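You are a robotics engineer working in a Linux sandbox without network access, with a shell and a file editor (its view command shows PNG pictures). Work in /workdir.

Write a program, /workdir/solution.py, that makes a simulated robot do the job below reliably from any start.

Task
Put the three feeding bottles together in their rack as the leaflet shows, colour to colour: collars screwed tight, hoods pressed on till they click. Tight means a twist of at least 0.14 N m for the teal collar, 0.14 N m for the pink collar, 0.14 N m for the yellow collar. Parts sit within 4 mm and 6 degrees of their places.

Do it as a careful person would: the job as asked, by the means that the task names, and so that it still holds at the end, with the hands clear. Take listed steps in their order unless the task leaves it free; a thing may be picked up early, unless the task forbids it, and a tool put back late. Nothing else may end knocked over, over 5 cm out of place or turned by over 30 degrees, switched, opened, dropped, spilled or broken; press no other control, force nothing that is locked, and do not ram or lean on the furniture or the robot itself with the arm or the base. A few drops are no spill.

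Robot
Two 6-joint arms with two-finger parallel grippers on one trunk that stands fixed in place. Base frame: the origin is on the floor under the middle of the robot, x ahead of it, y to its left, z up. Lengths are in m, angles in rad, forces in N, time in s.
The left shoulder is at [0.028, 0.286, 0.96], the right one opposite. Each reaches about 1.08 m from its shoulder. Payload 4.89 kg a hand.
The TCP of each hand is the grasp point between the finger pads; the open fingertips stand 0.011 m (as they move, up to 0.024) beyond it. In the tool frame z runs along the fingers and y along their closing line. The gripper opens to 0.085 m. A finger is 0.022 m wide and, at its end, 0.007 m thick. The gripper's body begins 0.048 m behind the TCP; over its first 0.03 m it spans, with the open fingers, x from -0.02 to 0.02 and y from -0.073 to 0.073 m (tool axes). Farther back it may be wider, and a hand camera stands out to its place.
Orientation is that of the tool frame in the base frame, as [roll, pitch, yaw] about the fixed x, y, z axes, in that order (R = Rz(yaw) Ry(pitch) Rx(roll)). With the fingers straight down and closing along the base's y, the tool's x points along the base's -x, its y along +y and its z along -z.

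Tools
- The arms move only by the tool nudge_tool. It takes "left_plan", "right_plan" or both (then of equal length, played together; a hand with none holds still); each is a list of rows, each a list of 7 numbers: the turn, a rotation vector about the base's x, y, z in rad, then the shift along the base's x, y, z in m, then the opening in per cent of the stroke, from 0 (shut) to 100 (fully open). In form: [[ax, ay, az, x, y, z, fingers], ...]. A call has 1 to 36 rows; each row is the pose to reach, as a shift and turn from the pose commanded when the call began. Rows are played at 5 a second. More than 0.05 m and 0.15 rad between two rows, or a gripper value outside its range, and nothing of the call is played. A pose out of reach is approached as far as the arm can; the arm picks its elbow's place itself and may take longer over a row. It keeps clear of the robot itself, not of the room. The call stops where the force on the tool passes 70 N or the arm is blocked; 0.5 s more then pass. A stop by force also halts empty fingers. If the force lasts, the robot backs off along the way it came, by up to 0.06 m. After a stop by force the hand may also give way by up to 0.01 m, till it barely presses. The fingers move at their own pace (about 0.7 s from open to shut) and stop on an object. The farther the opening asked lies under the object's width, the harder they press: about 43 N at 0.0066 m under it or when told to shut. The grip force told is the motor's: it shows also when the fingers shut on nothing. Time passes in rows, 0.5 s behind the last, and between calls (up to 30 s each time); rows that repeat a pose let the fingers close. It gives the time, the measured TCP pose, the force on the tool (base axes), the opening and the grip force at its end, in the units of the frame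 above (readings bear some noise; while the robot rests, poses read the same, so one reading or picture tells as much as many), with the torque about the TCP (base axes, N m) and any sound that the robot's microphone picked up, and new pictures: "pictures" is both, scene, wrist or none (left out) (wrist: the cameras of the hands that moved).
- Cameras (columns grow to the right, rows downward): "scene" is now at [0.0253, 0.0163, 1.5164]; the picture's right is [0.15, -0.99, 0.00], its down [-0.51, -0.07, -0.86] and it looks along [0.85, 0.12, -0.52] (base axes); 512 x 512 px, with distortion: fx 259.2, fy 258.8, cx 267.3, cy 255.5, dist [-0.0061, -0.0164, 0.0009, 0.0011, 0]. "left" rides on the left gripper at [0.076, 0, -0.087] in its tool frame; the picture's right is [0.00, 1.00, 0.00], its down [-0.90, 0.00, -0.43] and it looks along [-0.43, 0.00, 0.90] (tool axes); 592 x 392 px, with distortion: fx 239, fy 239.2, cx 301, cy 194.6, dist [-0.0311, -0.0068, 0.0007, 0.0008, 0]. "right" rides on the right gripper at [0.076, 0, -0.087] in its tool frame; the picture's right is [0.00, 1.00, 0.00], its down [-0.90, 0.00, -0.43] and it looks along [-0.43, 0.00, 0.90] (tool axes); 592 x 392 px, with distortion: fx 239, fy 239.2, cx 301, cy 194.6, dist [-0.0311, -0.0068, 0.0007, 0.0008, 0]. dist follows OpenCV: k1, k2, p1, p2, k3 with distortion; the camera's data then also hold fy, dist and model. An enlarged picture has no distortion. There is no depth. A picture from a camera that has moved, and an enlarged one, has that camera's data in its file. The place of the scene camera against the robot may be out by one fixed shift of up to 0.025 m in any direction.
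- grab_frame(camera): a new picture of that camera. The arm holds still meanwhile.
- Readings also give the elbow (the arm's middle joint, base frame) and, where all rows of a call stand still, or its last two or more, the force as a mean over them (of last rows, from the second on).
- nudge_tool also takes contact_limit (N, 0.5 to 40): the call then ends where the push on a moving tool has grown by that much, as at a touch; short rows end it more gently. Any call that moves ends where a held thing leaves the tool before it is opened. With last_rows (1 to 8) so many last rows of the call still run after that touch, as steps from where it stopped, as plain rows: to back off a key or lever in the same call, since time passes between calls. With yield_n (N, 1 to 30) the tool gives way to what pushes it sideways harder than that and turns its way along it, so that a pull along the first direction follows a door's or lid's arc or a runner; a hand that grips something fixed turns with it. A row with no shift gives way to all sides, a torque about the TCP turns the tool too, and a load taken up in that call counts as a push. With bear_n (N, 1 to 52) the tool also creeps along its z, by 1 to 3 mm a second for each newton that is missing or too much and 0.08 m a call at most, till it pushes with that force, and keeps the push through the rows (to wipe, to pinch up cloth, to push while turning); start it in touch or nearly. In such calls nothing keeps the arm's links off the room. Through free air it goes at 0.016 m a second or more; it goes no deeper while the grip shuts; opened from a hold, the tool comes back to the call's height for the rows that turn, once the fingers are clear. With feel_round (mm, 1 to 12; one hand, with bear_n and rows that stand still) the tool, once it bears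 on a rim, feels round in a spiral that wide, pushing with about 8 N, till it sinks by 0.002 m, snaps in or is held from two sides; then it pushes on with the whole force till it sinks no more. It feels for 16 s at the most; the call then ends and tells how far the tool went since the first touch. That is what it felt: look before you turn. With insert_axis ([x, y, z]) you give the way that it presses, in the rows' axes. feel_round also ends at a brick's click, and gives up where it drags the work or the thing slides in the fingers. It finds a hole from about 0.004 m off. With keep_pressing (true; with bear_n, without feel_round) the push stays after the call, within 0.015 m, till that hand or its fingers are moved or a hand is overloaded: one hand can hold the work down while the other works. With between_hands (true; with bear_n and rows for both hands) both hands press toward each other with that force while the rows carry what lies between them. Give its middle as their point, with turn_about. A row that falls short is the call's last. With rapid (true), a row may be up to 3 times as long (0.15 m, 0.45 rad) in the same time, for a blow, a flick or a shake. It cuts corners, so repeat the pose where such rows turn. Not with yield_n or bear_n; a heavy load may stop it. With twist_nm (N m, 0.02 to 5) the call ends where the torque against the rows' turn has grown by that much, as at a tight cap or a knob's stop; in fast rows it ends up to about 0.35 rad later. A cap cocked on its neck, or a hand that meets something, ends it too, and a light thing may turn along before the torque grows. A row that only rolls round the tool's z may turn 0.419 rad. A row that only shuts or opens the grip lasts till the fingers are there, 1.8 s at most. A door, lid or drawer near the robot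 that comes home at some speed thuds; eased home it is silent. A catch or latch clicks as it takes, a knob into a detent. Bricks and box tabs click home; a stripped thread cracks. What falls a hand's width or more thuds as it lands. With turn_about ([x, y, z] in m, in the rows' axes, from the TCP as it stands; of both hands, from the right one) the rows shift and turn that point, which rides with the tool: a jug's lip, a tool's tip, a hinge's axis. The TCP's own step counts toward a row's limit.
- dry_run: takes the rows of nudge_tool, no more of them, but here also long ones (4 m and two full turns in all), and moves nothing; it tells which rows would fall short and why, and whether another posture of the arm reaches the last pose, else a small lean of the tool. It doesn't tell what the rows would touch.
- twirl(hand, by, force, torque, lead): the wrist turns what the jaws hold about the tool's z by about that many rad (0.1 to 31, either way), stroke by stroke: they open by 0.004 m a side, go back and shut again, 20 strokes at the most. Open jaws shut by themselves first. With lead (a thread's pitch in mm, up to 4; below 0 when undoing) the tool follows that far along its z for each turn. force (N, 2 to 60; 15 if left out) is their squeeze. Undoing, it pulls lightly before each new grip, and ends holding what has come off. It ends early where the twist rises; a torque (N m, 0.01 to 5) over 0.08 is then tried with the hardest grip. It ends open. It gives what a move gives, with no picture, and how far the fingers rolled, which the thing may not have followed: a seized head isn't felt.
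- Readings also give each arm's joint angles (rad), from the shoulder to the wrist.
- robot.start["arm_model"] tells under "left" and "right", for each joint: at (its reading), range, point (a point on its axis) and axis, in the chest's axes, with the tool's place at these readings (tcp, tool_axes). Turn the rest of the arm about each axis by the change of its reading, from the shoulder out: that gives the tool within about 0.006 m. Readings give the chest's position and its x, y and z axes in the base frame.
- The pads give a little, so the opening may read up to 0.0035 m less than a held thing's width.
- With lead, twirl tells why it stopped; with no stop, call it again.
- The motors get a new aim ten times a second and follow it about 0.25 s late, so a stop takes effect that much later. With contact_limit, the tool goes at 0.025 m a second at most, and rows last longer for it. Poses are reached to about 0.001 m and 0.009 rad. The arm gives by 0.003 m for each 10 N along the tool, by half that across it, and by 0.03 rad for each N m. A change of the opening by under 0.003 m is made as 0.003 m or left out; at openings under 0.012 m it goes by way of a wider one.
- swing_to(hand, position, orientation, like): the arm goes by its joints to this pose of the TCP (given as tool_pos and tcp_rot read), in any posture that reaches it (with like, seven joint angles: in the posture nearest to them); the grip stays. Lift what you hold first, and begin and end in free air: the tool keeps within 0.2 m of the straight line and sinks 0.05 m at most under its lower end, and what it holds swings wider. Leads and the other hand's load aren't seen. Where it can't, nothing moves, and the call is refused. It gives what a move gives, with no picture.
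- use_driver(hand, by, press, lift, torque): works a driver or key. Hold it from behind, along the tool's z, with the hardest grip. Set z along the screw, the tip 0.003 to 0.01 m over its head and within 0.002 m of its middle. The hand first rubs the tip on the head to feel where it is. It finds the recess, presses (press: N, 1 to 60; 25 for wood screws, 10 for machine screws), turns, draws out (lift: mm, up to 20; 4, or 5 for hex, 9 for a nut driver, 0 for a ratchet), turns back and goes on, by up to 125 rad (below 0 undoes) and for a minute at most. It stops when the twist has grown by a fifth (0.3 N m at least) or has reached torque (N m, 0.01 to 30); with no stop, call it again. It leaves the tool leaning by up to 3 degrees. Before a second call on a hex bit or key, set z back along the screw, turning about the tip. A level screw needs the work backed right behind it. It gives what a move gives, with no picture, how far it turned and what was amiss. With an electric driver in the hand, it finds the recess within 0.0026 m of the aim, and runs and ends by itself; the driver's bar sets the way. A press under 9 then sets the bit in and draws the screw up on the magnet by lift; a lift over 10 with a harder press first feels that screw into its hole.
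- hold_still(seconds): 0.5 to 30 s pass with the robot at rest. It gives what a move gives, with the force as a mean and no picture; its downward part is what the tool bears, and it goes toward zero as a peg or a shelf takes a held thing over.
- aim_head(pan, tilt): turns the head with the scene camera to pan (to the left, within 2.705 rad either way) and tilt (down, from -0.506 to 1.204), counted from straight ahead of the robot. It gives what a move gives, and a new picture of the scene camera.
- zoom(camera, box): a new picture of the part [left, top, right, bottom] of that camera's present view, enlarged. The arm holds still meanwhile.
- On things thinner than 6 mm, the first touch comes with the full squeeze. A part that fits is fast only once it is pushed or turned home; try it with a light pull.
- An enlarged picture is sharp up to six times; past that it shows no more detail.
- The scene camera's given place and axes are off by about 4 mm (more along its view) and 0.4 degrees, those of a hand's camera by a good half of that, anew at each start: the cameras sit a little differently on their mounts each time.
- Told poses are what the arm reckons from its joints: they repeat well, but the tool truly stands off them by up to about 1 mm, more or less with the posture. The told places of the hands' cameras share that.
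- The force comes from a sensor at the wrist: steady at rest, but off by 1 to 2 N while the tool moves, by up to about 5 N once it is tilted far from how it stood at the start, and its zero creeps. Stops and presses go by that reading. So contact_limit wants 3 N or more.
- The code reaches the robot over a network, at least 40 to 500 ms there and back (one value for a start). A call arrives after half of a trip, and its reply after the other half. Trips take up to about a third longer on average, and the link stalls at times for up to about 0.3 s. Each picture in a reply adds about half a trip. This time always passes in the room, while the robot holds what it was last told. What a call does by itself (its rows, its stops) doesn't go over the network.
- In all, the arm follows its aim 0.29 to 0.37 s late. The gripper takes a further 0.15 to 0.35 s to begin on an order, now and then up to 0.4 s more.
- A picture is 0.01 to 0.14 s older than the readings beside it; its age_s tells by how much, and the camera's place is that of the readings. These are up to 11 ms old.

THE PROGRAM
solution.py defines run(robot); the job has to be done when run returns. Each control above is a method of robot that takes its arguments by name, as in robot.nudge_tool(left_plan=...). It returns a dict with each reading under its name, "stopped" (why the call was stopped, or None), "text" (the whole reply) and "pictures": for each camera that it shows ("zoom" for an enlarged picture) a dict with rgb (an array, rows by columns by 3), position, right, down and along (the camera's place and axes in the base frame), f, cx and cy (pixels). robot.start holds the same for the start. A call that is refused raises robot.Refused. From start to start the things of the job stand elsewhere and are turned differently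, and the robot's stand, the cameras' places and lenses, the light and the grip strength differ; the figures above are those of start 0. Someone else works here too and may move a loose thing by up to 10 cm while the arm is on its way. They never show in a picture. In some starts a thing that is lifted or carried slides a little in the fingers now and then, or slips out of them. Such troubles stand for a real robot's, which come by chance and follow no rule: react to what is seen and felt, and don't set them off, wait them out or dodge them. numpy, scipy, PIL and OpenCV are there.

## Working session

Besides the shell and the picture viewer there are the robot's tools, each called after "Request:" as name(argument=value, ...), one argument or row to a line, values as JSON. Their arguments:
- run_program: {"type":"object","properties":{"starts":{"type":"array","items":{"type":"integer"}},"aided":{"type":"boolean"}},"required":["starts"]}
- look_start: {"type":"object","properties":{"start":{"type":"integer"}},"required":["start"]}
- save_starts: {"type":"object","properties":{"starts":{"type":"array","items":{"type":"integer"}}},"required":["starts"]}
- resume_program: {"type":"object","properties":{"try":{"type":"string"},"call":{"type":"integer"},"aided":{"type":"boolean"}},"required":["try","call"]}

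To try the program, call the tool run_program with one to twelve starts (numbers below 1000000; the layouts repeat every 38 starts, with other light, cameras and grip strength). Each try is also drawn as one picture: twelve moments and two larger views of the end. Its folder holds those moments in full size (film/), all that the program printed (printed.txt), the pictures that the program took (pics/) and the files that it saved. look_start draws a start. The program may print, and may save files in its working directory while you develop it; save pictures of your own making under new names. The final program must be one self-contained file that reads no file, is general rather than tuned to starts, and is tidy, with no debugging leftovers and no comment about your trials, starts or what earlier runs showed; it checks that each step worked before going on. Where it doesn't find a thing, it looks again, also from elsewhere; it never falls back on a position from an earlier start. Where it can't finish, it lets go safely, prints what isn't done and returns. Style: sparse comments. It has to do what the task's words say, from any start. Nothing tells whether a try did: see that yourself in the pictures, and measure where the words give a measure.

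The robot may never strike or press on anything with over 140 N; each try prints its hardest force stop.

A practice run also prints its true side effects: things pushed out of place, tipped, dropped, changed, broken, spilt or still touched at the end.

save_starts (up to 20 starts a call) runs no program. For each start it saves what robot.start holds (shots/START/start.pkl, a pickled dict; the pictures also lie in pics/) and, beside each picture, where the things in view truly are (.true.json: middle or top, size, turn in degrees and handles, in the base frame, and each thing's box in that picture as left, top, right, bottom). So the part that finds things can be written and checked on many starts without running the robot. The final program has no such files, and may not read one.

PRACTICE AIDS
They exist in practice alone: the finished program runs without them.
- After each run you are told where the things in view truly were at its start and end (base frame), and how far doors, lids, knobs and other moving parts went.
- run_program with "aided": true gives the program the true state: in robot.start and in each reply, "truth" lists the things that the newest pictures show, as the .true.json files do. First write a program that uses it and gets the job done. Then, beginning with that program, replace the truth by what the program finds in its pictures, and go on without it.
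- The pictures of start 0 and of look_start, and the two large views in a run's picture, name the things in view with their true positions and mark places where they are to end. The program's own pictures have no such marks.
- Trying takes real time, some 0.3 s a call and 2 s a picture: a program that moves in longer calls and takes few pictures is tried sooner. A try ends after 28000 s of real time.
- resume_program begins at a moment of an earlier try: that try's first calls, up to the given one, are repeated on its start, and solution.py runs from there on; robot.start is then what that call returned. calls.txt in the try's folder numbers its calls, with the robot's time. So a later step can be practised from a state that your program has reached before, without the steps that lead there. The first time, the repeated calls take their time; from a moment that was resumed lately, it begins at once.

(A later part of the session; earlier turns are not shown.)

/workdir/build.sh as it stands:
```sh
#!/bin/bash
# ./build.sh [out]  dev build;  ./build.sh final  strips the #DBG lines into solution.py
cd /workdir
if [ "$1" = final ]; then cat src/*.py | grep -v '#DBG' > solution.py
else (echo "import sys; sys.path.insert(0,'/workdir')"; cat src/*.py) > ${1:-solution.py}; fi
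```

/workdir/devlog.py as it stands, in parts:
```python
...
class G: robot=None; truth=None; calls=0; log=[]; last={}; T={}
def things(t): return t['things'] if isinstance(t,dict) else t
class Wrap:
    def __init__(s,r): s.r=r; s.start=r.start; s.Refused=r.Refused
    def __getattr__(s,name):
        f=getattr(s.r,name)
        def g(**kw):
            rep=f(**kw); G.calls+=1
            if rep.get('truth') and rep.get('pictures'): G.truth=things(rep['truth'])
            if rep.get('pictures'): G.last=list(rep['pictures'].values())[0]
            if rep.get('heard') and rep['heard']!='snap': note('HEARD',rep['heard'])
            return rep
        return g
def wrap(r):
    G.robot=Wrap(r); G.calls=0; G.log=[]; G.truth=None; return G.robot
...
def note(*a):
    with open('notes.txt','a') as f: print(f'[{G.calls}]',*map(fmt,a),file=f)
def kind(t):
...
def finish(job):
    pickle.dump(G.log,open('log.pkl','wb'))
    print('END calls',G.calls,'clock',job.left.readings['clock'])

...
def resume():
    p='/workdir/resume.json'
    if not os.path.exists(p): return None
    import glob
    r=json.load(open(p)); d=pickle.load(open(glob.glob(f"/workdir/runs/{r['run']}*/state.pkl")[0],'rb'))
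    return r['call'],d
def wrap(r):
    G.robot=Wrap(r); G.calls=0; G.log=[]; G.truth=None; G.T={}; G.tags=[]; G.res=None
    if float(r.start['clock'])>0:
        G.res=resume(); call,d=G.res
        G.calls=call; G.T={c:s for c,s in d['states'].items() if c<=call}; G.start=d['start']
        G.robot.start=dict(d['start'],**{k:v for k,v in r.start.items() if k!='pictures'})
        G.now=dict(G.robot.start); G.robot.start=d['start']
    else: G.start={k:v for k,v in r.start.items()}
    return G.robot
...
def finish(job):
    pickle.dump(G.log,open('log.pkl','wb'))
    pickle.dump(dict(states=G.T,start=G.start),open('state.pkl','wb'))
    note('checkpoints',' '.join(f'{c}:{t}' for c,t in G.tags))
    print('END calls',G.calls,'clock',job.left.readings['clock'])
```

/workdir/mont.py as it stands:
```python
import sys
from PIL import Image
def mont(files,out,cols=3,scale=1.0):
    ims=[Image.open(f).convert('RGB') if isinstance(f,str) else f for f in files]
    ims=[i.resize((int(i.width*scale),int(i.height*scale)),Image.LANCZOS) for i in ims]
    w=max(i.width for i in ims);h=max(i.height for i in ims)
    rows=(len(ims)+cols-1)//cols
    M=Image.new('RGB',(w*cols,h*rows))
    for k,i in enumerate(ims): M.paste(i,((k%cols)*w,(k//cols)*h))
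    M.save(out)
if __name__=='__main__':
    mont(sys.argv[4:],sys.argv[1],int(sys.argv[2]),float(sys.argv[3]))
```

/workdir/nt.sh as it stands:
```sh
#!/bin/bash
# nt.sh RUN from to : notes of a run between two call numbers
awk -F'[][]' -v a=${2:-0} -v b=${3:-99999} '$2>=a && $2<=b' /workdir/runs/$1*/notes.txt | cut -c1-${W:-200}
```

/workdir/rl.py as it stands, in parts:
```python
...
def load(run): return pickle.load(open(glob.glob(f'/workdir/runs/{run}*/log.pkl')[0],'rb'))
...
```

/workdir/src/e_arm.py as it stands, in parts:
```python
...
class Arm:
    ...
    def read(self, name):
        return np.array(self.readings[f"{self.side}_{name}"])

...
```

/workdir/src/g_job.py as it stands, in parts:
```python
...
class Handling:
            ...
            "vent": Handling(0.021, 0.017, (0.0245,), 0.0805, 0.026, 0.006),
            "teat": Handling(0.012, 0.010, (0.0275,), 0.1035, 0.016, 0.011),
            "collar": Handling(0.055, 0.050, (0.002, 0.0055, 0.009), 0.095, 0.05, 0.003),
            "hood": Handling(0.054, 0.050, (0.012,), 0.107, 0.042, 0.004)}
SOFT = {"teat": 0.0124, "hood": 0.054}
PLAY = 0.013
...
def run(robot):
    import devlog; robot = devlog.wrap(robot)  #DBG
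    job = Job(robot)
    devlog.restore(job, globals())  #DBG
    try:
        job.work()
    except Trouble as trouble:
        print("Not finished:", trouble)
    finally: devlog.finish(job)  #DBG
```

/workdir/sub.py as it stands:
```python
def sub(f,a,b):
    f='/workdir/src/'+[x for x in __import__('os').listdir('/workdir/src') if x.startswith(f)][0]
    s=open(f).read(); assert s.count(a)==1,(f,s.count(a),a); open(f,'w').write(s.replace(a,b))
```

Request:
run_program(
  starts=[3,4,5,6],
  aided=true,
)

```text
start 3: the program ran to its end; ended at 1599 s after 959 calls; force stops 0; side effects: fb hood0 is still touched; picture: runs/019_start3/film.png
truly, at the start (base frame, m): bottle rack middle [0.79, 0.292, 0.754], turned -17.0 degrees; teal feeding bottle middle [0.855, 0.555, 0.791], turned -90.0 degrees; air vent middle [0.726, 0.657, 0.76], turned 30.0 degrees; bottle teat middle [0.72, 0.139, 0.76], turned 168.0 degrees; pink feeding bottle middle [0.855, 0.47, 0.791], turned -90.0 degrees; air vent middle [0.778, 0.547, 0.76], turned -135.0 degrees; bottle teat middle [0.71, -0.055, 0.764], turned -90.0 degrees; yellow feeding bottle middle [0.882, 0.635, 0.791], turned -52.0 degrees; air vent middle [0.735, 0.47, 0.76], turned -90.0 degrees; bottle teat middle [0.71, -0.14, 0.764], turned -90.0 degrees; teal collar middle [0.79, -0.14, 0.755], turned -90.0 degrees; bottle hood middle [0.87, 0.03, 0.767], turned -90.0 degrees; pink collar middle [0.79, 0.03, 0.755], turned -90.0 degrees; bottle hood middle [0.87, -0.055, 0.767], turned -90.0 degrees; yellow collar middle [0.79, -0.055, 0.755], turned -90.0 degrees; bottle hood middle [0.873, -0.159, 0.767], turned -22.0 degrees
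truly, at the end (base frame, m): bottle rack middle [0.79, 0.292, 0.754], turned -17.0 degrees; teal feeding bottle middle [0.855, 0.555, 0.791], turned -90.0 degrees; bottle teat middle [0.649, 0.331, 0.752], turned -23.0 degrees; pink feeding bottle middle [0.79, 0.292, 0.793], turned -105.0 degrees; air vent middle [0.872, 0.267, 0.837], turned -158.0 degrees; bottle teat middle [0.79, 0.292, 0.863], turned -55.0 degrees; yellow feeding bottle middle [0.871, 0.267, 0.793], turned -78.0 degrees; air vent middle [0.713, 0.318, 0.762], turned -117.0 degrees; bottle teat middle [0.872, 0.267, 0.863], turned -60.0 degrees; teal collar middle [0.707, 0.316, 0.77], turned -58.0 degrees; bottle hood middle [0.754, 0.307, 0.975], turned -59.0 degrees; pink collar middle [0.79, 0.292, 0.844], turned 52.0 degrees; bottle hood middle [0.87, -0.055, 0.767], turned -90.0 degrees; yellow collar middle [0.871, 0.267, 0.845], turned 167.0 degrees; bottle hood middle [0.873, -0.159, 0.767], turned -22.0 degrees; bottle tray middle [0.79, 0.555, 0.745], turned -90.0 degrees
teal bottle: no bottle is in sight
teal bottle: the bottle is no longer where it was
teal bottle: no bottle is in sight
yellow bottle: no bottle is in sight
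yellow bottle: no bottle is in sight
teal collar: the teal bottle is no longer as it was
teal collar: no collar is in sight
teal collar: no collar is in sight
pink collar: the fingers missed the collar's ledge
pink collar: no collar is in sight
pink collar: no collar is in sight
yellow collar: the fingers missed the collar's ledge
yellow collar: no collar is in sight
yellow collar: no collar is in sight
teal hood: the teal bottle is no longer as it was
Not finished: the teal bottle is no longer as it was
END calls 959 clock 1598.7

start 4: the program ran to its end; ended at 108 s after 53 calls; force stops 0; side effects: none; picture: runs/019_start4/film.png
truly, at the start (base frame, m): bottle rack middle [0.864, 0.239, 0.754], turned -94.0 degrees; teal feeding bottle middle [0.905, 0.555, 0.791], turned -90.0 degrees; air vent middle [0.824, 0.595, 0.76], turned 17.0 degrees; bottle teat middle [0.762, 0.136, 0.76], turned -24.0 degrees; pink feeding bottle middle [0.905, 0.47, 0.791], turned -90.0 degrees; air vent middle [0.743, 0.533, 0.76], turned -92.0 degrees; bottle teat middle [0.765, -0.001, 0.764], turned -97.0 degrees; yellow feeding bottle middle [0.905, 0.64, 0.791], turned -90.0 degrees; air vent middle [0.785, 0.47, 0.76], turned -90.0 degrees; bottle teat middle [0.759, -0.135, 0.764], turned -90.0 degrees; teal collar middle [0.839, -0.136, 0.755], turned -90.0 degrees; bottle hood middle [0.92, 0.034, 0.767], turned -90.0 degrees; pink collar middle [0.84, 0.034, 0.755], turned -90.0 degrees; bottle hood middle [0.932, -0.05, 0.767], turned -4.0 degrees; yellow collar middle [0.84, -0.051, 0.755], turned -90.0 degrees; bottle hood middle [0.926, -0.15, 0.767], turned 103.0 degrees
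truly, at the end (base frame, m): bottle rack middle [0.864, 0.239, 0.754], turned -94.0 degrees; teal feeding bottle middle [0.905, 0.555, 0.791], turned -91.0 degrees; air vent middle [0.824, 0.595, 0.76], turned 17.0 degrees; bottle teat middle [0.762, 0.136, 0.76], turned -24.0 degrees; pink feeding bottle middle [0.905, 0.47, 0.791], turned -90.0 degrees; air vent middle [0.743, 0.533, 0.76], turned -92.0 degrees; bottle teat middle [0.765, -0.001, 0.764], turned -97.0 degrees; yellow feeding bottle middle [0.905, 0.64, 0.791], turned -90.0 degrees; air vent middle [0.785, 0.47, 0.76], turned -90.0 degrees; bottle teat middle [0.759, -0.135, 0.764], turned -90.0 degrees; teal collar middle [0.839, -0.136, 0.755], turned -90.0 degrees; bottle hood middle [0.92, 0.034, 0.767], turned -90.0 degrees; pink collar middle [0.84, 0.034, 0.755], turned -90.0 degrees; bottle hood middle [0.932, -0.05, 0.767], turned -4.0 degrees; yellow collar middle [0.84, -0.051, 0.755], turned -90.0 degrees; bottle hood middle [0.926, -0.15, 0.767], turned 103.0 degrees
teal bottle: the left arm was stopped: stopped in row 4 (left hand): the held thing left the tool; the commanded pose is now the measured one
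Not finished: the left arm was stopped: stopped in row 4 (left hand): the held thing left the tool; the commanded pose is now the measured one
END calls 53 clock 107.3

start 5: the program ran to its end; ended at 1035 s after 540 calls; force stops 0; side effects: none; picture: runs/019_start5/film.png
truly, at the start (base frame, m): bottle rack middle [0.806, 0.268, 0.754], turned 62.0 degrees; teal feeding bottle middle [0.821, 0.542, 0.791], turned 3.0 degrees; air vent middle [0.783, 0.657, 0.76], turned -21.0 degrees; bottle teat middle [0.692, 0.048, 0.764], turned -137.0 degrees; pink feeding bottle middle [0.855, 0.47, 0.791], turned -90.0 degrees; air vent middle [0.712, 0.548, 0.76], turned 68.0 degrees; bottle teat middle [0.695, -0.057, 0.764], turned -99.0 degrees; yellow feeding bottle middle [0.855, 0.64, 0.791], turned -90.0 degrees; air vent middle [0.735, 0.47, 0.76], turned -90.0 degrees; bottle teat middle [0.71, -0.14, 0.764], turned -90.0 degrees; teal collar middle [0.79, -0.14, 0.755], turned -90.0 degrees; bottle hood middle [0.87, 0.03, 0.767], turned -90.0 degrees; pink collar middle [0.79, 0.03, 0.755], turned -90.0 degrees; bottle hood middle [0.87, -0.055, 0.767], turned -90.0 degrees; yellow collar middle [0.79, -0.055, 0.755], turned -90.0 degrees; bottle hood middle [0.86, -0.158, 0.767], turned 90.0 degrees
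truly, at the end (base frame, m): bottle rack middle [0.806, 0.268, 0.754], turned 62.0 degrees; teal feeding bottle middle [0.766, 0.193, 0.793], turned 34.0 degrees; bottle teat middle [0.766, 0.194, 0.863], turned -126.0 degrees; pink feeding bottle middle [0.806, 0.268, 0.793], turned -77.0 degrees; air vent middle [0.766, 0.194, 0.837], turned 38.0 degrees; bottle teat middle [0.807, 0.269, 0.863], turned -76.0 degrees; yellow feeding bottle middle [0.846, 0.344, 0.793], turned -98.0 degrees; bottle teat middle [0.846, 0.345, 0.863], turned -58.0 degrees; teal collar middle [0.766, 0.193, 0.844], turned 52.0 degrees; bottle hood middle [0.766, 0.194, 0.871], turned -83.0 degrees; pink collar middle [0.806, 0.268, 0.844], turned 65.0 degrees; bottle hood middle [0.806, 0.268, 0.871], turned -41.0 degrees; yellow collar middle [0.846, 0.344, 0.844], turned 61.0 degrees; bottle hood middle [0.846, 0.344, 0.871], turned 148.0 degrees; bottle tray middle [0.79, 0.555, 0.745], turned -90.0 degrees
teal bottle: something is in the way of gripping the bottle
teal collar: the fingers missed the collar's ledge
teal collar: no collar is in sight
teal collar: no collar is in sight
pink collar: the fingers missed the collar's ledge
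pink collar: no collar is in sight
pink collar: no collar is in sight
yellow collar: the fingers missed the collar's ledge
yellow collar: no collar is in sight
yellow collar: no collar is in sight
END calls 540 clock 1034.4

start 6: the program ran to its end; ended at 125 s after 71 calls; force stops 0; side effects: none; picture: runs/019_start6/film.png
truly, at the start (base frame, m): bottle rack middle [0.823, 0.218, 0.754], turned -158.0 degrees; teal feeding bottle middle [0.908, 0.548, 0.791], turned -92.0 degrees; air vent middle [0.757, 0.597, 0.76], turned 3.0 degrees; bottle teat middle [0.772, 0.035, 0.764], turned 54.0 degrees; pink feeding bottle middle [0.871, 0.476, 0.791], turned 109.0 degrees; air vent middle [0.824, 0.577, 0.76], turned -6.0 degrees; bottle teat middle [0.782, -0.058, 0.764], turned -90.0 degrees; yellow feeding bottle middle [0.91, 0.633, 0.791], turned -92.0 degrees; air vent middle [0.785, 0.467, 0.76], turned -92.0 degrees; bottle teat middle [0.782, -0.143, 0.764], turned -90.0 degrees; teal collar middle [0.862, -0.143, 0.755], turned -90.0 degrees; bottle hood middle [0.942, 0.027, 0.767], turned -90.0 degrees; pink collar middle [0.862, 0.027, 0.755], turned -90.0 degrees; bottle hood middle [0.942, -0.058, 0.767], turned -90.0 degrees; yellow collar middle [0.862, -0.058, 0.755], turned -90.0 degrees; bottle hood middle [0.942, -0.143, 0.767], turned -90.0 degrees
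truly, at the end (base frame, m): bottle rack middle [0.823, 0.218, 0.754], turned -158.0 degrees; teal feeding bottle middle [0.901, 0.249, 0.793], turned -142.0 degrees; air vent middle [0.757, 0.597, 0.76], turned 3.0 degrees; bottle teat middle [0.772, 0.035, 0.764], turned 54.0 degrees; pink feeding bottle middle [0.873, 0.471, 0.791], turned 109.0 degrees; air vent middle [0.824, 0.577, 0.76], turned -6.0 degrees; bottle teat middle [0.782, -0.058, 0.764], turned -90.0 degrees; yellow feeding bottle middle [0.91, 0.633, 0.791], turned -92.0 degrees; air vent middle [0.785, 0.467, 0.76], turned -92.0 degrees; bottle teat middle [0.782, -0.143, 0.764], turned -90.0 degrees; teal collar middle [0.862, -0.143, 0.755], turned -90.0 degrees; bottle hood middle [0.942, 0.027, 0.767], turned -90.0 degrees; pink collar middle [0.862, 0.027, 0.755], turned -90.0 degrees; bottle hood middle [0.942, -0.058, 0.767], turned -90.0 degrees; yellow collar middle [0.862, -0.058, 0.755], turned -90.0 degrees; bottle hood middle [0.942, -0.143, 0.767], turned -90.0 degrees
pink bottle: the left arm was stopped: stopped in row 5 (left hand): the held thing left the tool; the commanded pose is now the measured one
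Not finished: the left arm was stopped: stopped in row 5 (left hand): the held thing left the tool; the commanded pose is now the measured one
END calls 71 clock 124.5
```

```bash
cd /workdir && for s in 4 6; do echo == $s; ./nt.sh 019_start$s 44 | tail -14; done; echo == 3;  ./nt.sh 019_start3 0 75 | grep -v "tray\|ok" ; echo == 5; ./nt.sh 019_start5 | grep "stop\|stroke\|TROU\|blocked\|grip\|HEARD" | head -40
```

```text
== 4
[45] tray [839. -46. 740.] 0.0 0.82 0.67 1.0
[45] tray [839. 550. 740.] 0.0 0.56 0.7 0.98
[46] rack L rack ok [863.8 240.4 740.3] s0.95 v1.00 lean0  err -0.2 1.4 0.3 t0
[46] survey {} 2 True
[48] inspect L bottle ok [905.2 555.  743.4] s0.73 v1.00 lean0 t0.33 err 0.2 0.0 -0.1 t0
[52] grip bottle gap 18 tilt 0.0 L p=905.6 555.0 817.5 F=0.0 0.4 0.6 Tz=0.00 w=53.1 g=18
[53] stop stopped in row 4 (left hand): the held thing left the tool; the commanded pose is now the measured one L p=905.8 554.7 891.4 F=-0.5 0.8 0.2 Tz=-0.01 w=50.4 g=0
[53] TROUBLE teal bottle the left arm was stopped: stopped in row 4 (left hand): the held thing left the tool; the commanded pose is now the measured one
[53] checkpoints 46:bt
== 6
[47] rack L rack ok [822.4 218.1 740.3] s0.88 v1.00 lean0  err -0.6 0.1 0.3 t0
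[48] inspect L bottle NO [841.4  55.9 744. ] s0.29 v1.00 lean0 p0.30 FALSE
[49] inspect L bottle ok [907.7 548.5 743.2] s0.59 v0.82 lean0 t0.33 err -0.3 0.5 -0.3 t0
[49] survey {} 2 True
[51] inspect L bottle ok [908.7 549.2 743.3] s0.80 v1.00 lean0 t0.28 err 0.7 1.2 -0.2 t0
[55] grip bottle gap 18 tilt 0.0 L p=908.7 549.4 817.7 F=0.4 0.0 0.4 Tz=0.02 w=53.3 g=18
[58] rack L rack ok [822.7 218.7 740.4] s0.98 v0.42 lean0  err -0.3 0.7 0.4 t0
[59] held L bottle ok [933.3 242.  864.6] s0.63 v0.78 lean6  err 1.5 0.2 -0.1 t6
[62] lower bottle short -0.0 L p=901.7 249.7 820.0 F=-0.1 0.0 1.0 Tz=0.02 w=53.3 g=19
[66] inspect L bottle ok [872.5 476.  742.9] s0.75 v1.00 lean0 p0.52 err 1.5 0.0 -0.6 t0
[70] grip bottle gap 83 tilt 0.0 L p=872.9 476.3 817.4 F=-0.2 0.0 0.1 Tz=0.01 w=51.8 g=19
[71] stop stopped in row 5 (left hand): the held thing left the tool; the commanded pose is now the measured one L p=872.0 476.2 898.8 F=0.0 0.0 -0.3 Tz=-0.02 w=49.7 g=0
[71] TROUBLE pink bottle the left arm was stopped: stopped in row 5 (left hand): the held thing left the tool; the commanded pose is now the measured one
[71] checkpoints 49:bt 64:bp
== 3
[11] mount right teat 4 [-1.6  0.5  1.6 -4.1 -5.8 -2.2] 0.13
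[31] inspect L vent NO [735.7 471.9 744.1] s0.59 v1.00 lean0 b1.00 err 0.7 1.9 0.6 t0
[33] inspect L vent NO [723.9 658.4 744. ] s0.59 v1.00 lean0 b1.00 err -2.1 1.4 0.5 t0
[41] mount left vent 4 [-0.6  0.5 -1.3  3.1  3.7  1. ] 0.19
[48] inspect L bottle NO [780.5 119.2 740. ] s0.22 v0.89 lean0 p0.26 FALSE
[49] inspect L bottle NO [961.4 748.4 740.2] s0.23 v1.00 lean0 y0.79 FALSE
[50] inspect L bottle NO [994.3 784.5 740. ] s0.20 v1.00 lean0 y0.85 FALSE
[54] inspect L bottle NO [779.9  70.8 744.3] s0.26 v1.00 lean0 p0.21 FALSE
[55] inspect L bottle NO [854.6 467.  743.7] s0.45 v1.00 lean0 p0.60 err -0.4 -3.0 0.2 t0
[56] inspect L bottle NO [854.8 551.  743.3] s0.37 v1.00 lean0 t0.35 err -0.2 -4.0 -0.2 t0
[60] inspect R bottle NO [ 750.6 -173.3  743.9] s0.39 v1.00 lean0 t0.17 FALSE
[61] inspect R bottle NO [ 752.6 -103.1  744.2] s0.32 v1.00 lean0 y0.14 FALSE
[62] inspect R bottle NO [752.6 -35.  744.3] s0.34 v1.00 lean0 p0.19 y0.02 FALSE
[65] inspect R bottle NO [853.4 474.5 743.8] s0.56 v0.39 lean0 p0.84 err -1.6 4.5 0.3 t0
[70] inspect L bottle NO [974.1 738.2 740. ] s0.19 v1.00 lean0 y0.92 FALSE
[71] inspect L bottle NO [1027.3  743.7  740. ] s0.19 v1.00 lean0 y0.81 FALSE
[72] inspect L bottle NO [929.1 726.9 740. ] s0.18 v1.00 lean0 y0.23 FALSE
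[75] inspect L bottle NO [746.5  55.  743.5] s0.32 v1.00 lean0 p0.19 FALSE
== 5
[53] stop touch L p=821.8 541.8 855.4 F=0.1 -0.8 1.4 Tz=0.00 w=67.3 g=0
[54] stop touch L p=821.2 542.0 855.4 F=0.4 -0.4 2.4 Tz=-0.01 w=67.5 g=0
[54] pick blocked 0.03803211189112898 L p=821.2 542.0 855.4 F=0.4 -0.4 2.4 Tz=-0.01 w=67.5 g=0
[54] TROUBLE teal bottle something is in the way of gripping the bottle
[91] grip bottle gap 21 tilt 0.0 L p=864.7 569.7 817.5 F=-0.4 -0.7 1.4 Tz=0.01 w=53.5 g=17
[106] grip bottle gap 93 tilt 0.0 L p=855.5 469.1 817.6 F=0.0 -0.6 0.8 Tz=0.01 w=54.0 g=16
[121] grip bottle gap 296 tilt 0.0 L p=856.3 640.4 817.1 F=0.3 0.0 0.9 Tz=0.01 w=52.5 g=16
[128] stop touch L p=846.6 343.4 819.1 F=0.8 -0.2 1.6 Tz=0.02 w=52.5 g=16
[136] grip vent gap 36 tilt 0.0 L p=712.3 547.7 793.6 F=0.2 -0.2 0.8 Tz=0.02 w=20.8 g=16
[143] stop touch L p=765.8 191.5 870.4 F=0.5 -0.3 1.5 Tz=0.01 w=20.8 g=16
[151] grip vent gap 85 tilt 0.0 L p=734.6 470.6 792.7 F=-0.1 -0.6 0.9 Tz=0.00 w=20.8 g=17
[166] grip vent gap 231 tilt 0.0 L p=783.7 656.2 793.2 F=0.3 -0.4 0.5 Tz=0.02 w=20.8 g=20
[181] stop stopped in row 2 (left hand): the held thing left the tool; the commanded pose is now the measured one L p=691.5 47.7 796.9 F=0.6 -0.2 0.7 Tz=0.01 w=13.2 g=0
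[181] grip teat gap 73 tilt 0.0 L p=691.5 47.7 796.9 F=0.6 -0.2 0.7 Tz=0.01 w=13.2 g=0
[196] grip teat gap 54 tilt 0.0 L p=695.5 -57.5 796.6 F=0.8 -0.6 0.9 Tz=0.00 w=11.2 g=3
[211] grip teat gap 105 tilt 0.0 L p=710.1 -140.3 795.9 F=0.3 -0.8 1.2 Tz=0.02 w=11.2 g=4
[226] grip collar gap 12 tilt 0.1 L p=788.1 -138.1 767.9 F=0.9 -0.8 0.6 Tz=0.01 w=54.5 g=17
[243] stroke 18 twist 0.04 gone 2.20 z0 872.8 L p=766.1 192.6 871.7 F=-0.5 -1.0 17.2 Tz=0.05 w=48.8 g=42
[248] stroke 18 twist 0.03 gone 2.20 z0 870.0 L p=765.0 193.5 868.9 F=0.1 -1.4 18.1 Tz=0.04 w=48.5 g=42
[252] TROUBLE teal collar the fingers missed the collar's ledge
[268] TROUBLE teal collar no collar is in sight
[283] TROUBLE teal collar no collar is in sight
[304] grip collar gap 9 tilt 0.0 L p=789.4 29.5 766.2 F=0.9 -0.6 1.3 Tz=0.03 w=53.5 g=17
[311] stop touch L p=805.5 268.4 857.1 F=0.8 -0.9 1.5 Tz=0.02 w=53.2 g=21
[321] stroke 18 twist 0.02 gone 2.20 z0 873.9 L p=805.4 268.3 872.7 F=-0.8 -2.5 18.0 Tz=0.05 w=47.3 g=33
[326] stroke 18 twist 0.01 gone 2.20 z0 869.8 L p=805.1 268.6 868.7 F=0.3 -2.1 17.7 Tz=0.03 w=48.0 g=43
[330] TROUBLE pink collar the fingers missed the collar's ledge
[345] TROUBLE pink collar no collar is in sight
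[359] TROUBLE pink collar no collar is in sight
[379] grip collar gap 29 tilt 0.0 L p=789.1 -55.3 766.3 F=-0.2 -1.1 1.2 Tz=0.02 w=54.8 g=21
[396] stroke 18 twist 0.01 gone 2.20 z0 874.2 L p=845.5 343.4 872.8 F=-0.8 -3.0 17.0 Tz=0.04 w=48.0 g=38
[401] stroke 18 twist 0.02 gone 2.20 z0 869.9 L p=844.6 343.7 868.6 F=1.2 -0.6 17.4 Tz=0.04 w=48.5 g=42
[405] TROUBLE yellow collar the fingers missed the collar's ledge
[419] TROUBLE yellow collar no collar is in sight
[432] TROUBLE yellow collar no collar is in sight
[451] grip hood gap 17 tilt 0.1 L p=867.0 30.9 777.2 F=0.4 -1.3 2.8 Tz=0.03 w=52.7 g=9
[458] stop touch L p=762.6 194.3 881.9 F=0.8 -1.3 2.0 Tz=0.04 w=54.8 g=18
[459] stop touch L p=761.9 194.6 882.0 F=0.9 -1.8 1.9 Tz=0.04 w=54.8 g=18
[466] stop touch L p=764.8 193.8 918.8 F=0.2 -1.4 2.4 Tz=0.02 w=0.0 g=32
[467] stop touch L p=764.7 193.7 918.8 F=0.0 -1.5 2.9 Tz=0.02 w=0.0 g=33
```

```bash
cd /workdir && grep "grip bottle" runs/018_start22/printed.txt | head -1; ls runs/019_start4/film runs/019_start3/pics | head -30; python3 - <<'EOF'
import glob
from PIL import Image
from mont import mont
p=sorted(glob.glob('runs/019_start3/pics/*left*.png'))
print(p[:8])
ims=[Image.open(x) for x in p[1:5]]
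mont(ims,'v/a.png',2,1.3)
EOF
```

```text
[92] grip bottle gap 20 tilt 0.0 L p=851.2 618.1 818.2 F=0.0 0.3 2.8 Tz=0.01 w=53.6 g=20
runs/019_start3/pics:
000_left.json
000_left.png
000_right.json
000_right.png
000_scene.json
000_scene.png
003_right.json
003_right.png
006_zoom.json
006_zoom.png
008_zoom.json
008_zoom.png
011_zoom.json
011_zoom.png
013_zoom.json
013_zoom.png
016_right.json
016_right.png
017_zoom.json
017_zoom.png
018_zoom.json
018_zoom.png
019_zoom.json
019_zoom.png
020_zoom.json
020_zoom.png
021_zoom.json
021_zoom.png
022_zoom.json
['runs/019_start3/pics/000_left.png', 'runs/019_start3/pics/030_left.png', 'runs/019_start3/pics/053_left.png', 'runs/019_start3/pics/063_left.png', 'runs/019_start3/pics/084_left.png', 'runs/019_start3/pics/091_left.png', 'runs/019_start3/pics/097_left.png', 'runs/019_start3/pics/1003_left.png']
```

View /workdir/v/a.png

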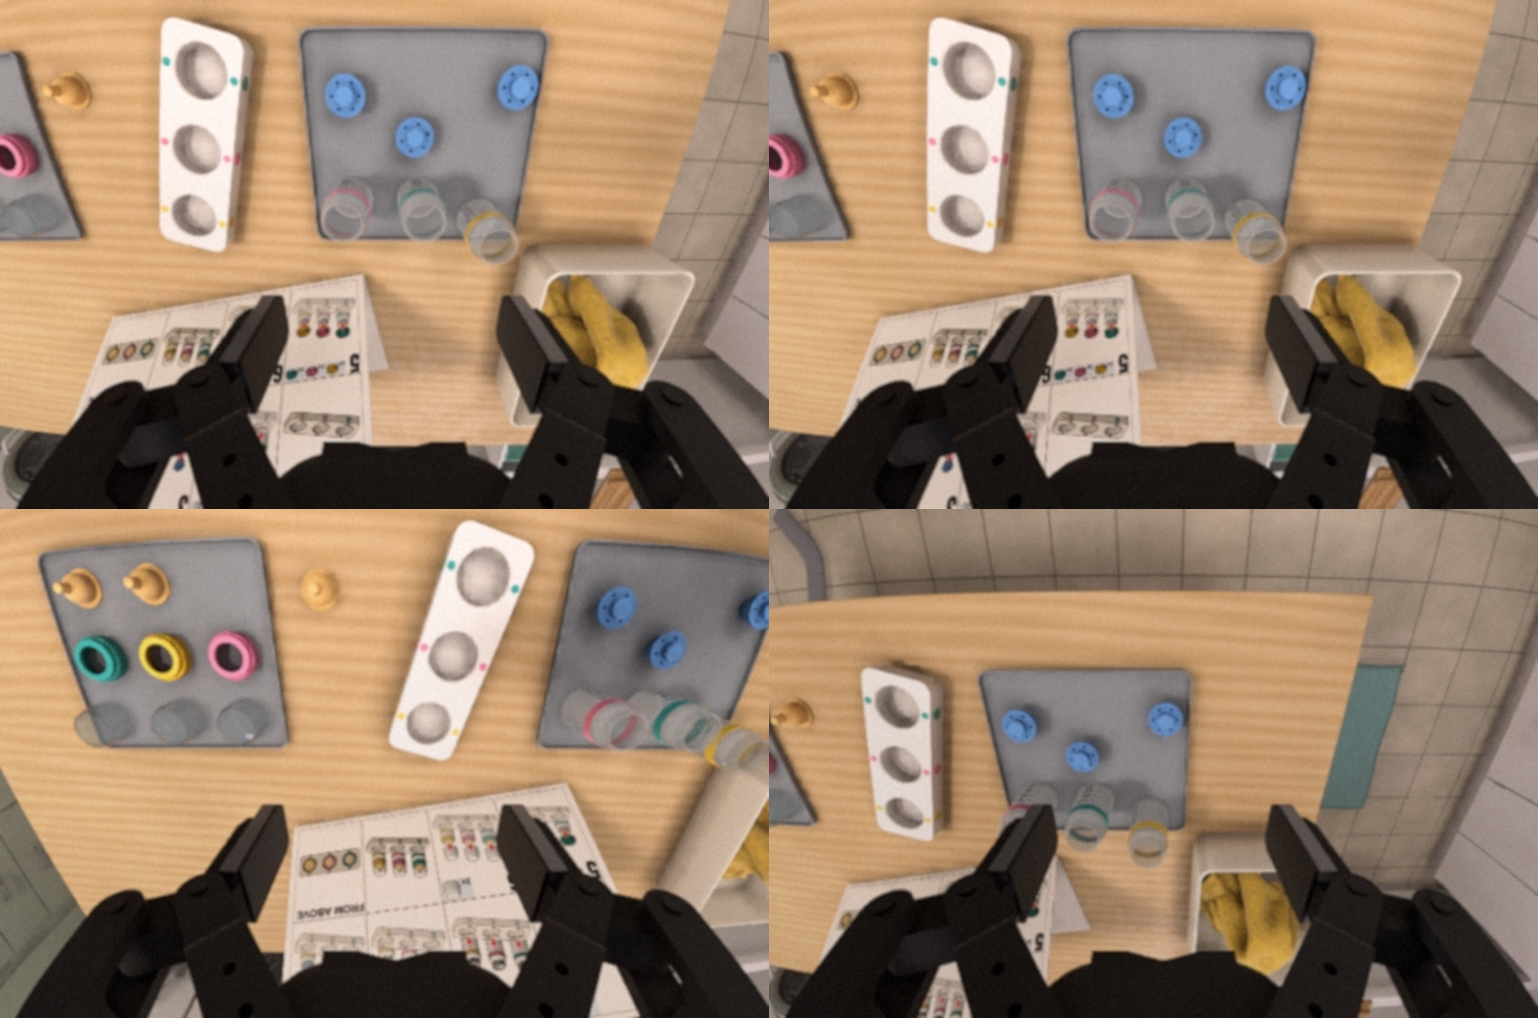

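```bash
cd /workdir && ./build.sh sol.py && ./nt.sh 019_start3 76 200 | grep "bottle" | grep -v FALSE | head -12;  python3 rl.py 019_start3 31 33 55 56 47 51
```

```text
[76] inspect L bottle NO [854.4 466.7 744.2] s0.40 v1.00 lean0 p0.55 err -0.6 -3.3 0.7 t0
[81] inspect L bottle ok [855.3 469.  743.5] s0.51 v1.00 lean0 p0.34 err 0.3 -1.0 -0.0 t0
[83] inspect L bottle NO [855.2 553.2 744. ] s0.42 v1.00 lean0 t0.31 err 0.2 -1.8 0.5 t0
[84] survey {'bottle': 1} 2 True
[84] TROUBLE teal bottle no bottle is in sight
[111] inspect L bottle NO [854.4 467.  743.6] s0.45 v1.00 lean0 p0.65 err -0.6 -3.0 0.1 t0
[121] inspect R bottle NO [853.5 474.4 743.8] s0.62 v0.39 lean0 p0.84 err -1.5 4.4 0.3 t0
[125] inspect L bottle ok [880.7 634.  743.3] s0.50 v1.00 lean0 y0.38 err -1.3 -1.0 -0.2 t0
[128] inspect L bottle ok [854.2 554.4 743.2] s0.51 v1.00 lean0 t0.36 err -0.8 -0.6 -0.3 t0
[133] inspect L bottle NO [854.1 466.2 744.1] s0.41 v1.00 lean0 p0.56 err -0.9 -3.8 0.6 t0
[138] inspect L bottle ok [855.6 468.9 742.4] s0.68 v1.00 lean0 p0.35 err 0.6 -1.1 -1.1 t0
[140] inspect L bottle NO [854.2 555.  743.5] s0.41 v1.00 lean0 t0.23 err -0.8 0.0 0.0 t0
```

View /workdir/v/a.png

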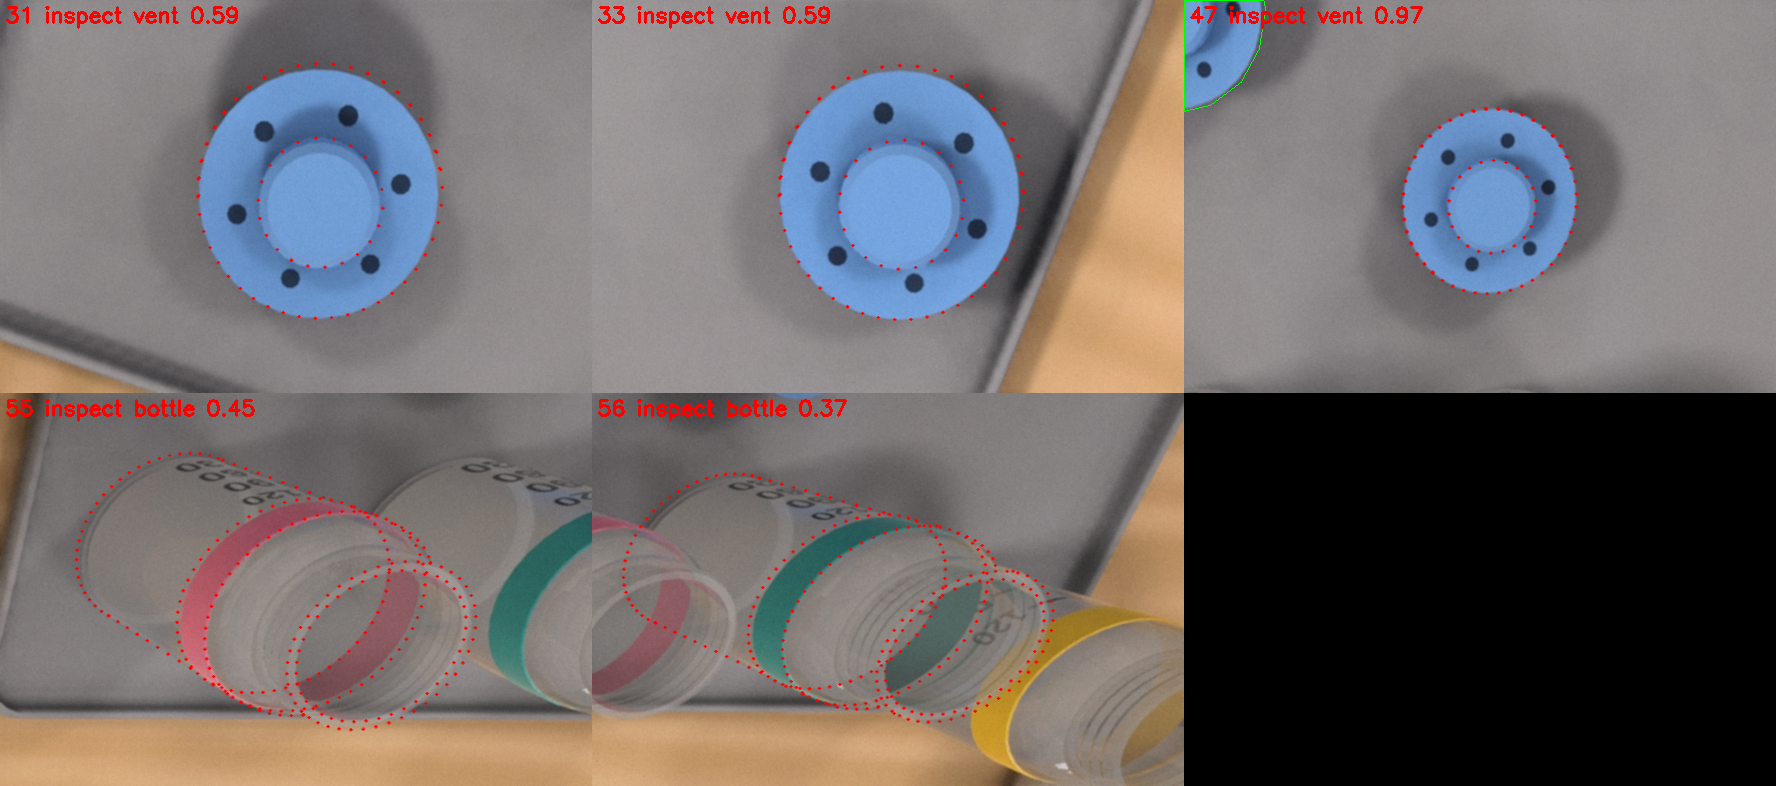

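```bash
cd /workdir && python3 - <<'EOF'
from sub import sub
s=open('devlog.py').read()
s=s.replace("""            rep=f(**kw); G.calls+=1
""","""            rep=f(**kw); G.calls+=1
            with open('trace.txt','a') as o:
                sd='right' if 'right_plan' in kw or kw.get('camera')=='right' else 'left'; pl=kw.get(sd+'_plan')
                ff=lambda v,k,n:' '.join(f'{x*k:.{n}f}' for x in v)
                print(f'[{G.calls}]',name[:5],sd[0],*( [len(pl),'d=',ff(pl[-1][3:6],1e3,1),f'r={pl[-1][2]:.2f} o={pl[-1][6]*.85:.1f}'] if pl else []),*[f'{k[:4]}={v}' for k,v in kw.items() if 'plan' not in k and k not in('box','camera')],
                  '| p=',ff(rep[sd+'_tool_pos'],1e3,1),f"y={rep[sd+'_tcp_rot'][2]:.2f}",'F=',ff(rep[sd+'_ft_force'],1,1),f"T={rep[sd+'_ft_torque'][2]:.2f} w={rep[sd+'_grip_width']*1e3:.1f} g={rep[sd+'_finger_force']:.0f}",(rep['stopped'] or '')[17:60],rep.get('heard') or '',file=o)
""")
open('devlog.py','w').write(s)
sub('g_','''"teat": Handling(0.012, 0.010, (0.0275,), 0.1035, 0.016, 0.011),''','''"teat": Handling(0.0324, 0.030, (0.004,), 0.1035, 0.016, 0.011),''')
sub('g_','SOFT = {"teat": 0.0124,','SOFT = {"teat": 0.0324,')
EOF
sed 's/notes.txt/trace.txt/' nt.sh > tr.sh; chmod +x tr.sh; ./build.sh; grep checkpoints runs/019_start5/notes.txt; echo '{"run":"019_start5","call":205}' > resume.json
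```

```text
[540] checkpoints 48:bt 100:bp 115:by 130:vt 145:vp 160:vy 175:tt 190:tp 205:ty 220:ct 298:cp 373:cy 445:ht 471:hp 497:hy
```

```bash
cd /workdir && python3 - <<'EOF'
s=open('devlog.py').read()
s=s.replace("            rep=f(**kw); G.calls+=1\n","            if G.calls>=G.until: raise Enough()\n            rep=f(**kw); G.calls+=1\n")
s=s.replace("class Wrap:","class Enough(BaseException): pass\nclass Wrap:")
s=s.replace("G.tags=[]; G.res=None","G.tags=[]; G.res=None; G.until=json.load(open('/workdir/resume.json')).get('until' if float(r.start['clock'])>0 else 'cap',1500)")
open('devlog.py','w').write(s)
from sub import sub
sub('g_','''    finally: devlog.finish(job)  #DBG''','''    except devlog.Enough: pass  #DBG
    finally: devlog.finish(job)  #DBG''')
EOF
./build.sh; echo '{"run":"019_start5","call":205,"until":256}' > resume.json
```

```text
(no output)
```

Request:
resume_program(
  try="019_start5",
  call=205,
  aided=true,
)

```text
start 5: the program crashed; ended at 374 s after 2 calls; force stops 0; side effects: none; picture: runs/020_start5/film.png
truly, at the start (base frame, m): bottle rack middle [0.806, 0.268, 0.754], turned 62.0 degrees; teal feeding bottle middle [0.821, 0.542, 0.791], turned 3.0 degrees; air vent middle [0.783, 0.657, 0.76], turned -21.0 degrees; bottle teat middle [0.692, 0.048, 0.764], turned -137.0 degrees; pink feeding bottle middle [0.855, 0.47, 0.791], turned -90.0 degrees; air vent middle [0.712, 0.548, 0.76], turned 68.0 degrees; bottle teat middle [0.695, -0.057, 0.764], turned -99.0 degrees; yellow feeding bottle middle [0.855, 0.64, 0.791], turned -90.0 degrees; air vent middle [0.735, 0.47, 0.76], turned -90.0 degrees; bottle teat middle [0.71, -0.14, 0.764], turned -90.0 degrees; teal collar middle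 [0.79, -0.14, 0.755], turned -90.0 degrees; bottle hood middle [0.87, 0.03, 0.767], turned -90.0 degrees; pink collar middle [0.79, 0.03, 0.755], turned -90.0 degrees; bottle hood middle [0.87, -0.055, 0.767], turned -90.0 degrees; yellow collar middle [0.79, -0.055, 0.755], turned -90.0 degrees; bottle hood middle [0.86, -0.158, 0.767], turned 90.0 degrees
truly, at the end (base frame, m): bottle rack middle [0.806, 0.268, 0.754], turned 62.0 degrees; teal feeding bottle middle [0.766, 0.193, 0.793], turned 35.0 degrees; air vent middle [0.845, 0.344, 0.837], turned -45.0 degrees; bottle teat middle [0.766, 0.193, 0.863], turned -124.0 degrees; pink feeding bottle middle [0.806, 0.268, 0.793], turned -75.0 degrees; air vent middle [0.766, 0.193, 0.837], turned 39.0 degrees; bottle teat middle [0.805, 0.269, 0.863], turned -74.0 degrees; yellow feeding bottle middle [0.846, 0.344, 0.793], turned -96.0 degrees; air vent middle [0.806, 0.269, 0.837], turned -106.0 degrees; bottle teat middle [0.71, -0.14, 0.764], turned -90.0 degrees; teal collar middle [0.79, -0.14, 0.755], turned -90.0 degrees; bottle hood middle [0.87, 0.03, 0.767], turned -90.0 degrees; pink collar middle [0.79, 0.03, 0.755], turned -90.0 degrees; bottle hood middle [0.87, -0.055, 0.767], turned -90.0 degrees; yellow collar middle [0.79, -0.055, 0.755], turned -90.0 degrees; bottle hood middle [0.86, -0.158, 0.767], turned 90.0 degrees
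END calls 207 clock 373.4
Traceback (most recent call last):
  File "solution.py", line 1177, in run
    job.work()
    ~~~~~~~~^^
  File "solution.py", line 1156, in work
    self.add(kind, colour)
    ~~~~~~~~^^^^^^^^^^^^^^
  File "solution.py", line 1033, in add
    self.fetch(kind, colour)
    ~~~~~~~~~~^^^^^^^^^^^^^^
  File "solution.py", line 1008, in fetch
    self.pick(self.left, part)
    ~~~~~~~~~^^^^^^^^^^^^^^^^^
  File "solution.py", line 927, in pick
    seen = self.inspect(arm, part.kind, part.foot, skip=[part])
  File "solution.py", line 736, in inspect
    view = self.close_up(arm, Part(kind, None, foot).hull(), reach, skip)
  File "solution.py", line 727, in close_up
    view = arm.zoom(points, margin)
  File "solution.py", line 612, in zoom
    return self.view(self.call("zoom", camera=self.side, box=box)["pictures"]["zoom"])
                     ~~~~~~~~~^^^^^^^^^^^^^^^^^^^^^^^^^^^^^^^^^^^
  File "solution.py", line 502, in call
    reply = getattr(self.robot, control)(**arguments)
  File "/workdir/devlog.py", line 17, in g
    '| p=',ff(rep[sd+'_tool_pos'],1e3,1),f"y={rep[sd+'_tcp_rot'][2]:.2f}",'F=',ff(rep[sd+'_ft_force'],1,1),f"T={rep[sd+'_ft_torque'][2]:.2f} w={rep[sd+'_grip_width']*1e3:.1f} g={rep[sd+'_finger_force']:.0f}",(rep['stopped'] or '')[17:60],rep.get('heard') or '',file=o)
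              ~~~^^^^^^^^^^^^^^^^
KeyError: 'left_tool_pos'
```

```bash
cd /workdir && python3 - <<'EOF'
from rl import *
for run in('017','018','019_start3','019_start5','019_start4'):
    L=load(run)
    d=np.array([np.array(e['pic']['position'])-e['told'][0] for e in L if e['side']=='left'])*1e3
    m=np.median(d,0); n=np.linalg.norm(d-m,axis=1)
    print(run,m.round(1),np.percentile(n,[50,75,90,100]).round(1),[round(float(e['pic'].get('age_s',0)),2) for e in L[:4]])
L=load('019_start3')
for e in L:
    if e['side']=='left' and e['call']<48: print(e['call'],((np.array(e['pic']['position'])-e['told'][0])*1e3).round(1),(e['told'][0]*1e3).round(),e['fit'][2].__round__(2),e['pic']['f'])
EOF
sed -i "s/            with open('trace.txt','a') as o:/            with open('trace.txt','a') as o:\n              if 'left_tool_pos' in rep:/" devlog.py; python3 -c "import devlog"
```

```text
017 [-0.1  0.2 -0.1] [0.4 0.6 0.6 2.1] [0.04, 0.04, 0.03, 0.05]
018 [ 0.   0.  -0.1] [0.4 0.6 0.7 2.2] [0.04, 0.02, 0.02, 0.03]
019_start3 [-0.3  0.3  0. ] [0.4 0.5 0.6 1.3] [0.02, 0.05, 0.02, 0.03]
019_start5 [-0.5  0.1  0.3] [0.3 0.5 0.8 1.4] [0.05, 0.05, 0.04, 0.03]
019_start4 [-0.4  0.3  0. ] [0.  0.6 1.6 2.1] [0.08, 0.08, 0.11, 0.09]
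27 [-0.2  0.1  0. ] [700. 469. 987.] 0.67 1199.1
29 [ 0.7  1.2 -0. ] [728. 440. 987.] 0.62 1200.7
31 [-1.4  0.7 -0.2] [723. 499. 987.] 0.59 1200.7
33 [0.  0.2 0.1] [695. 648. 987.] 0.59 1200.7
35 [-0.1  0.5  0.2] [743. 539. 986.] 0.7 1200.7
37 [ 0.6  1.3 -0.2] [774. 517. 987.] 0.71 1183.7
39 [-1.   0.4 -0.1] [763. 575. 987.] 0.71 1183.7
41 [ 0.1 -0.2  0.1] [ 615.  520. 1009.] 0.68 1402.7
44 [-0.4  0.5 -0.3] [ 744.  520. 1137.] 0.9 369.6
45 [-0.4  0.5 -0.4] [ 744.  520. 1137.] 0.97 1359.0
46 [-0.4  0.5 -0.4] [ 744.  520. 1137.] 0.86 1343.1
47 [-0.4  0.5 -0.3] [ 744.  520. 1137.] 0.97 1413.5
```

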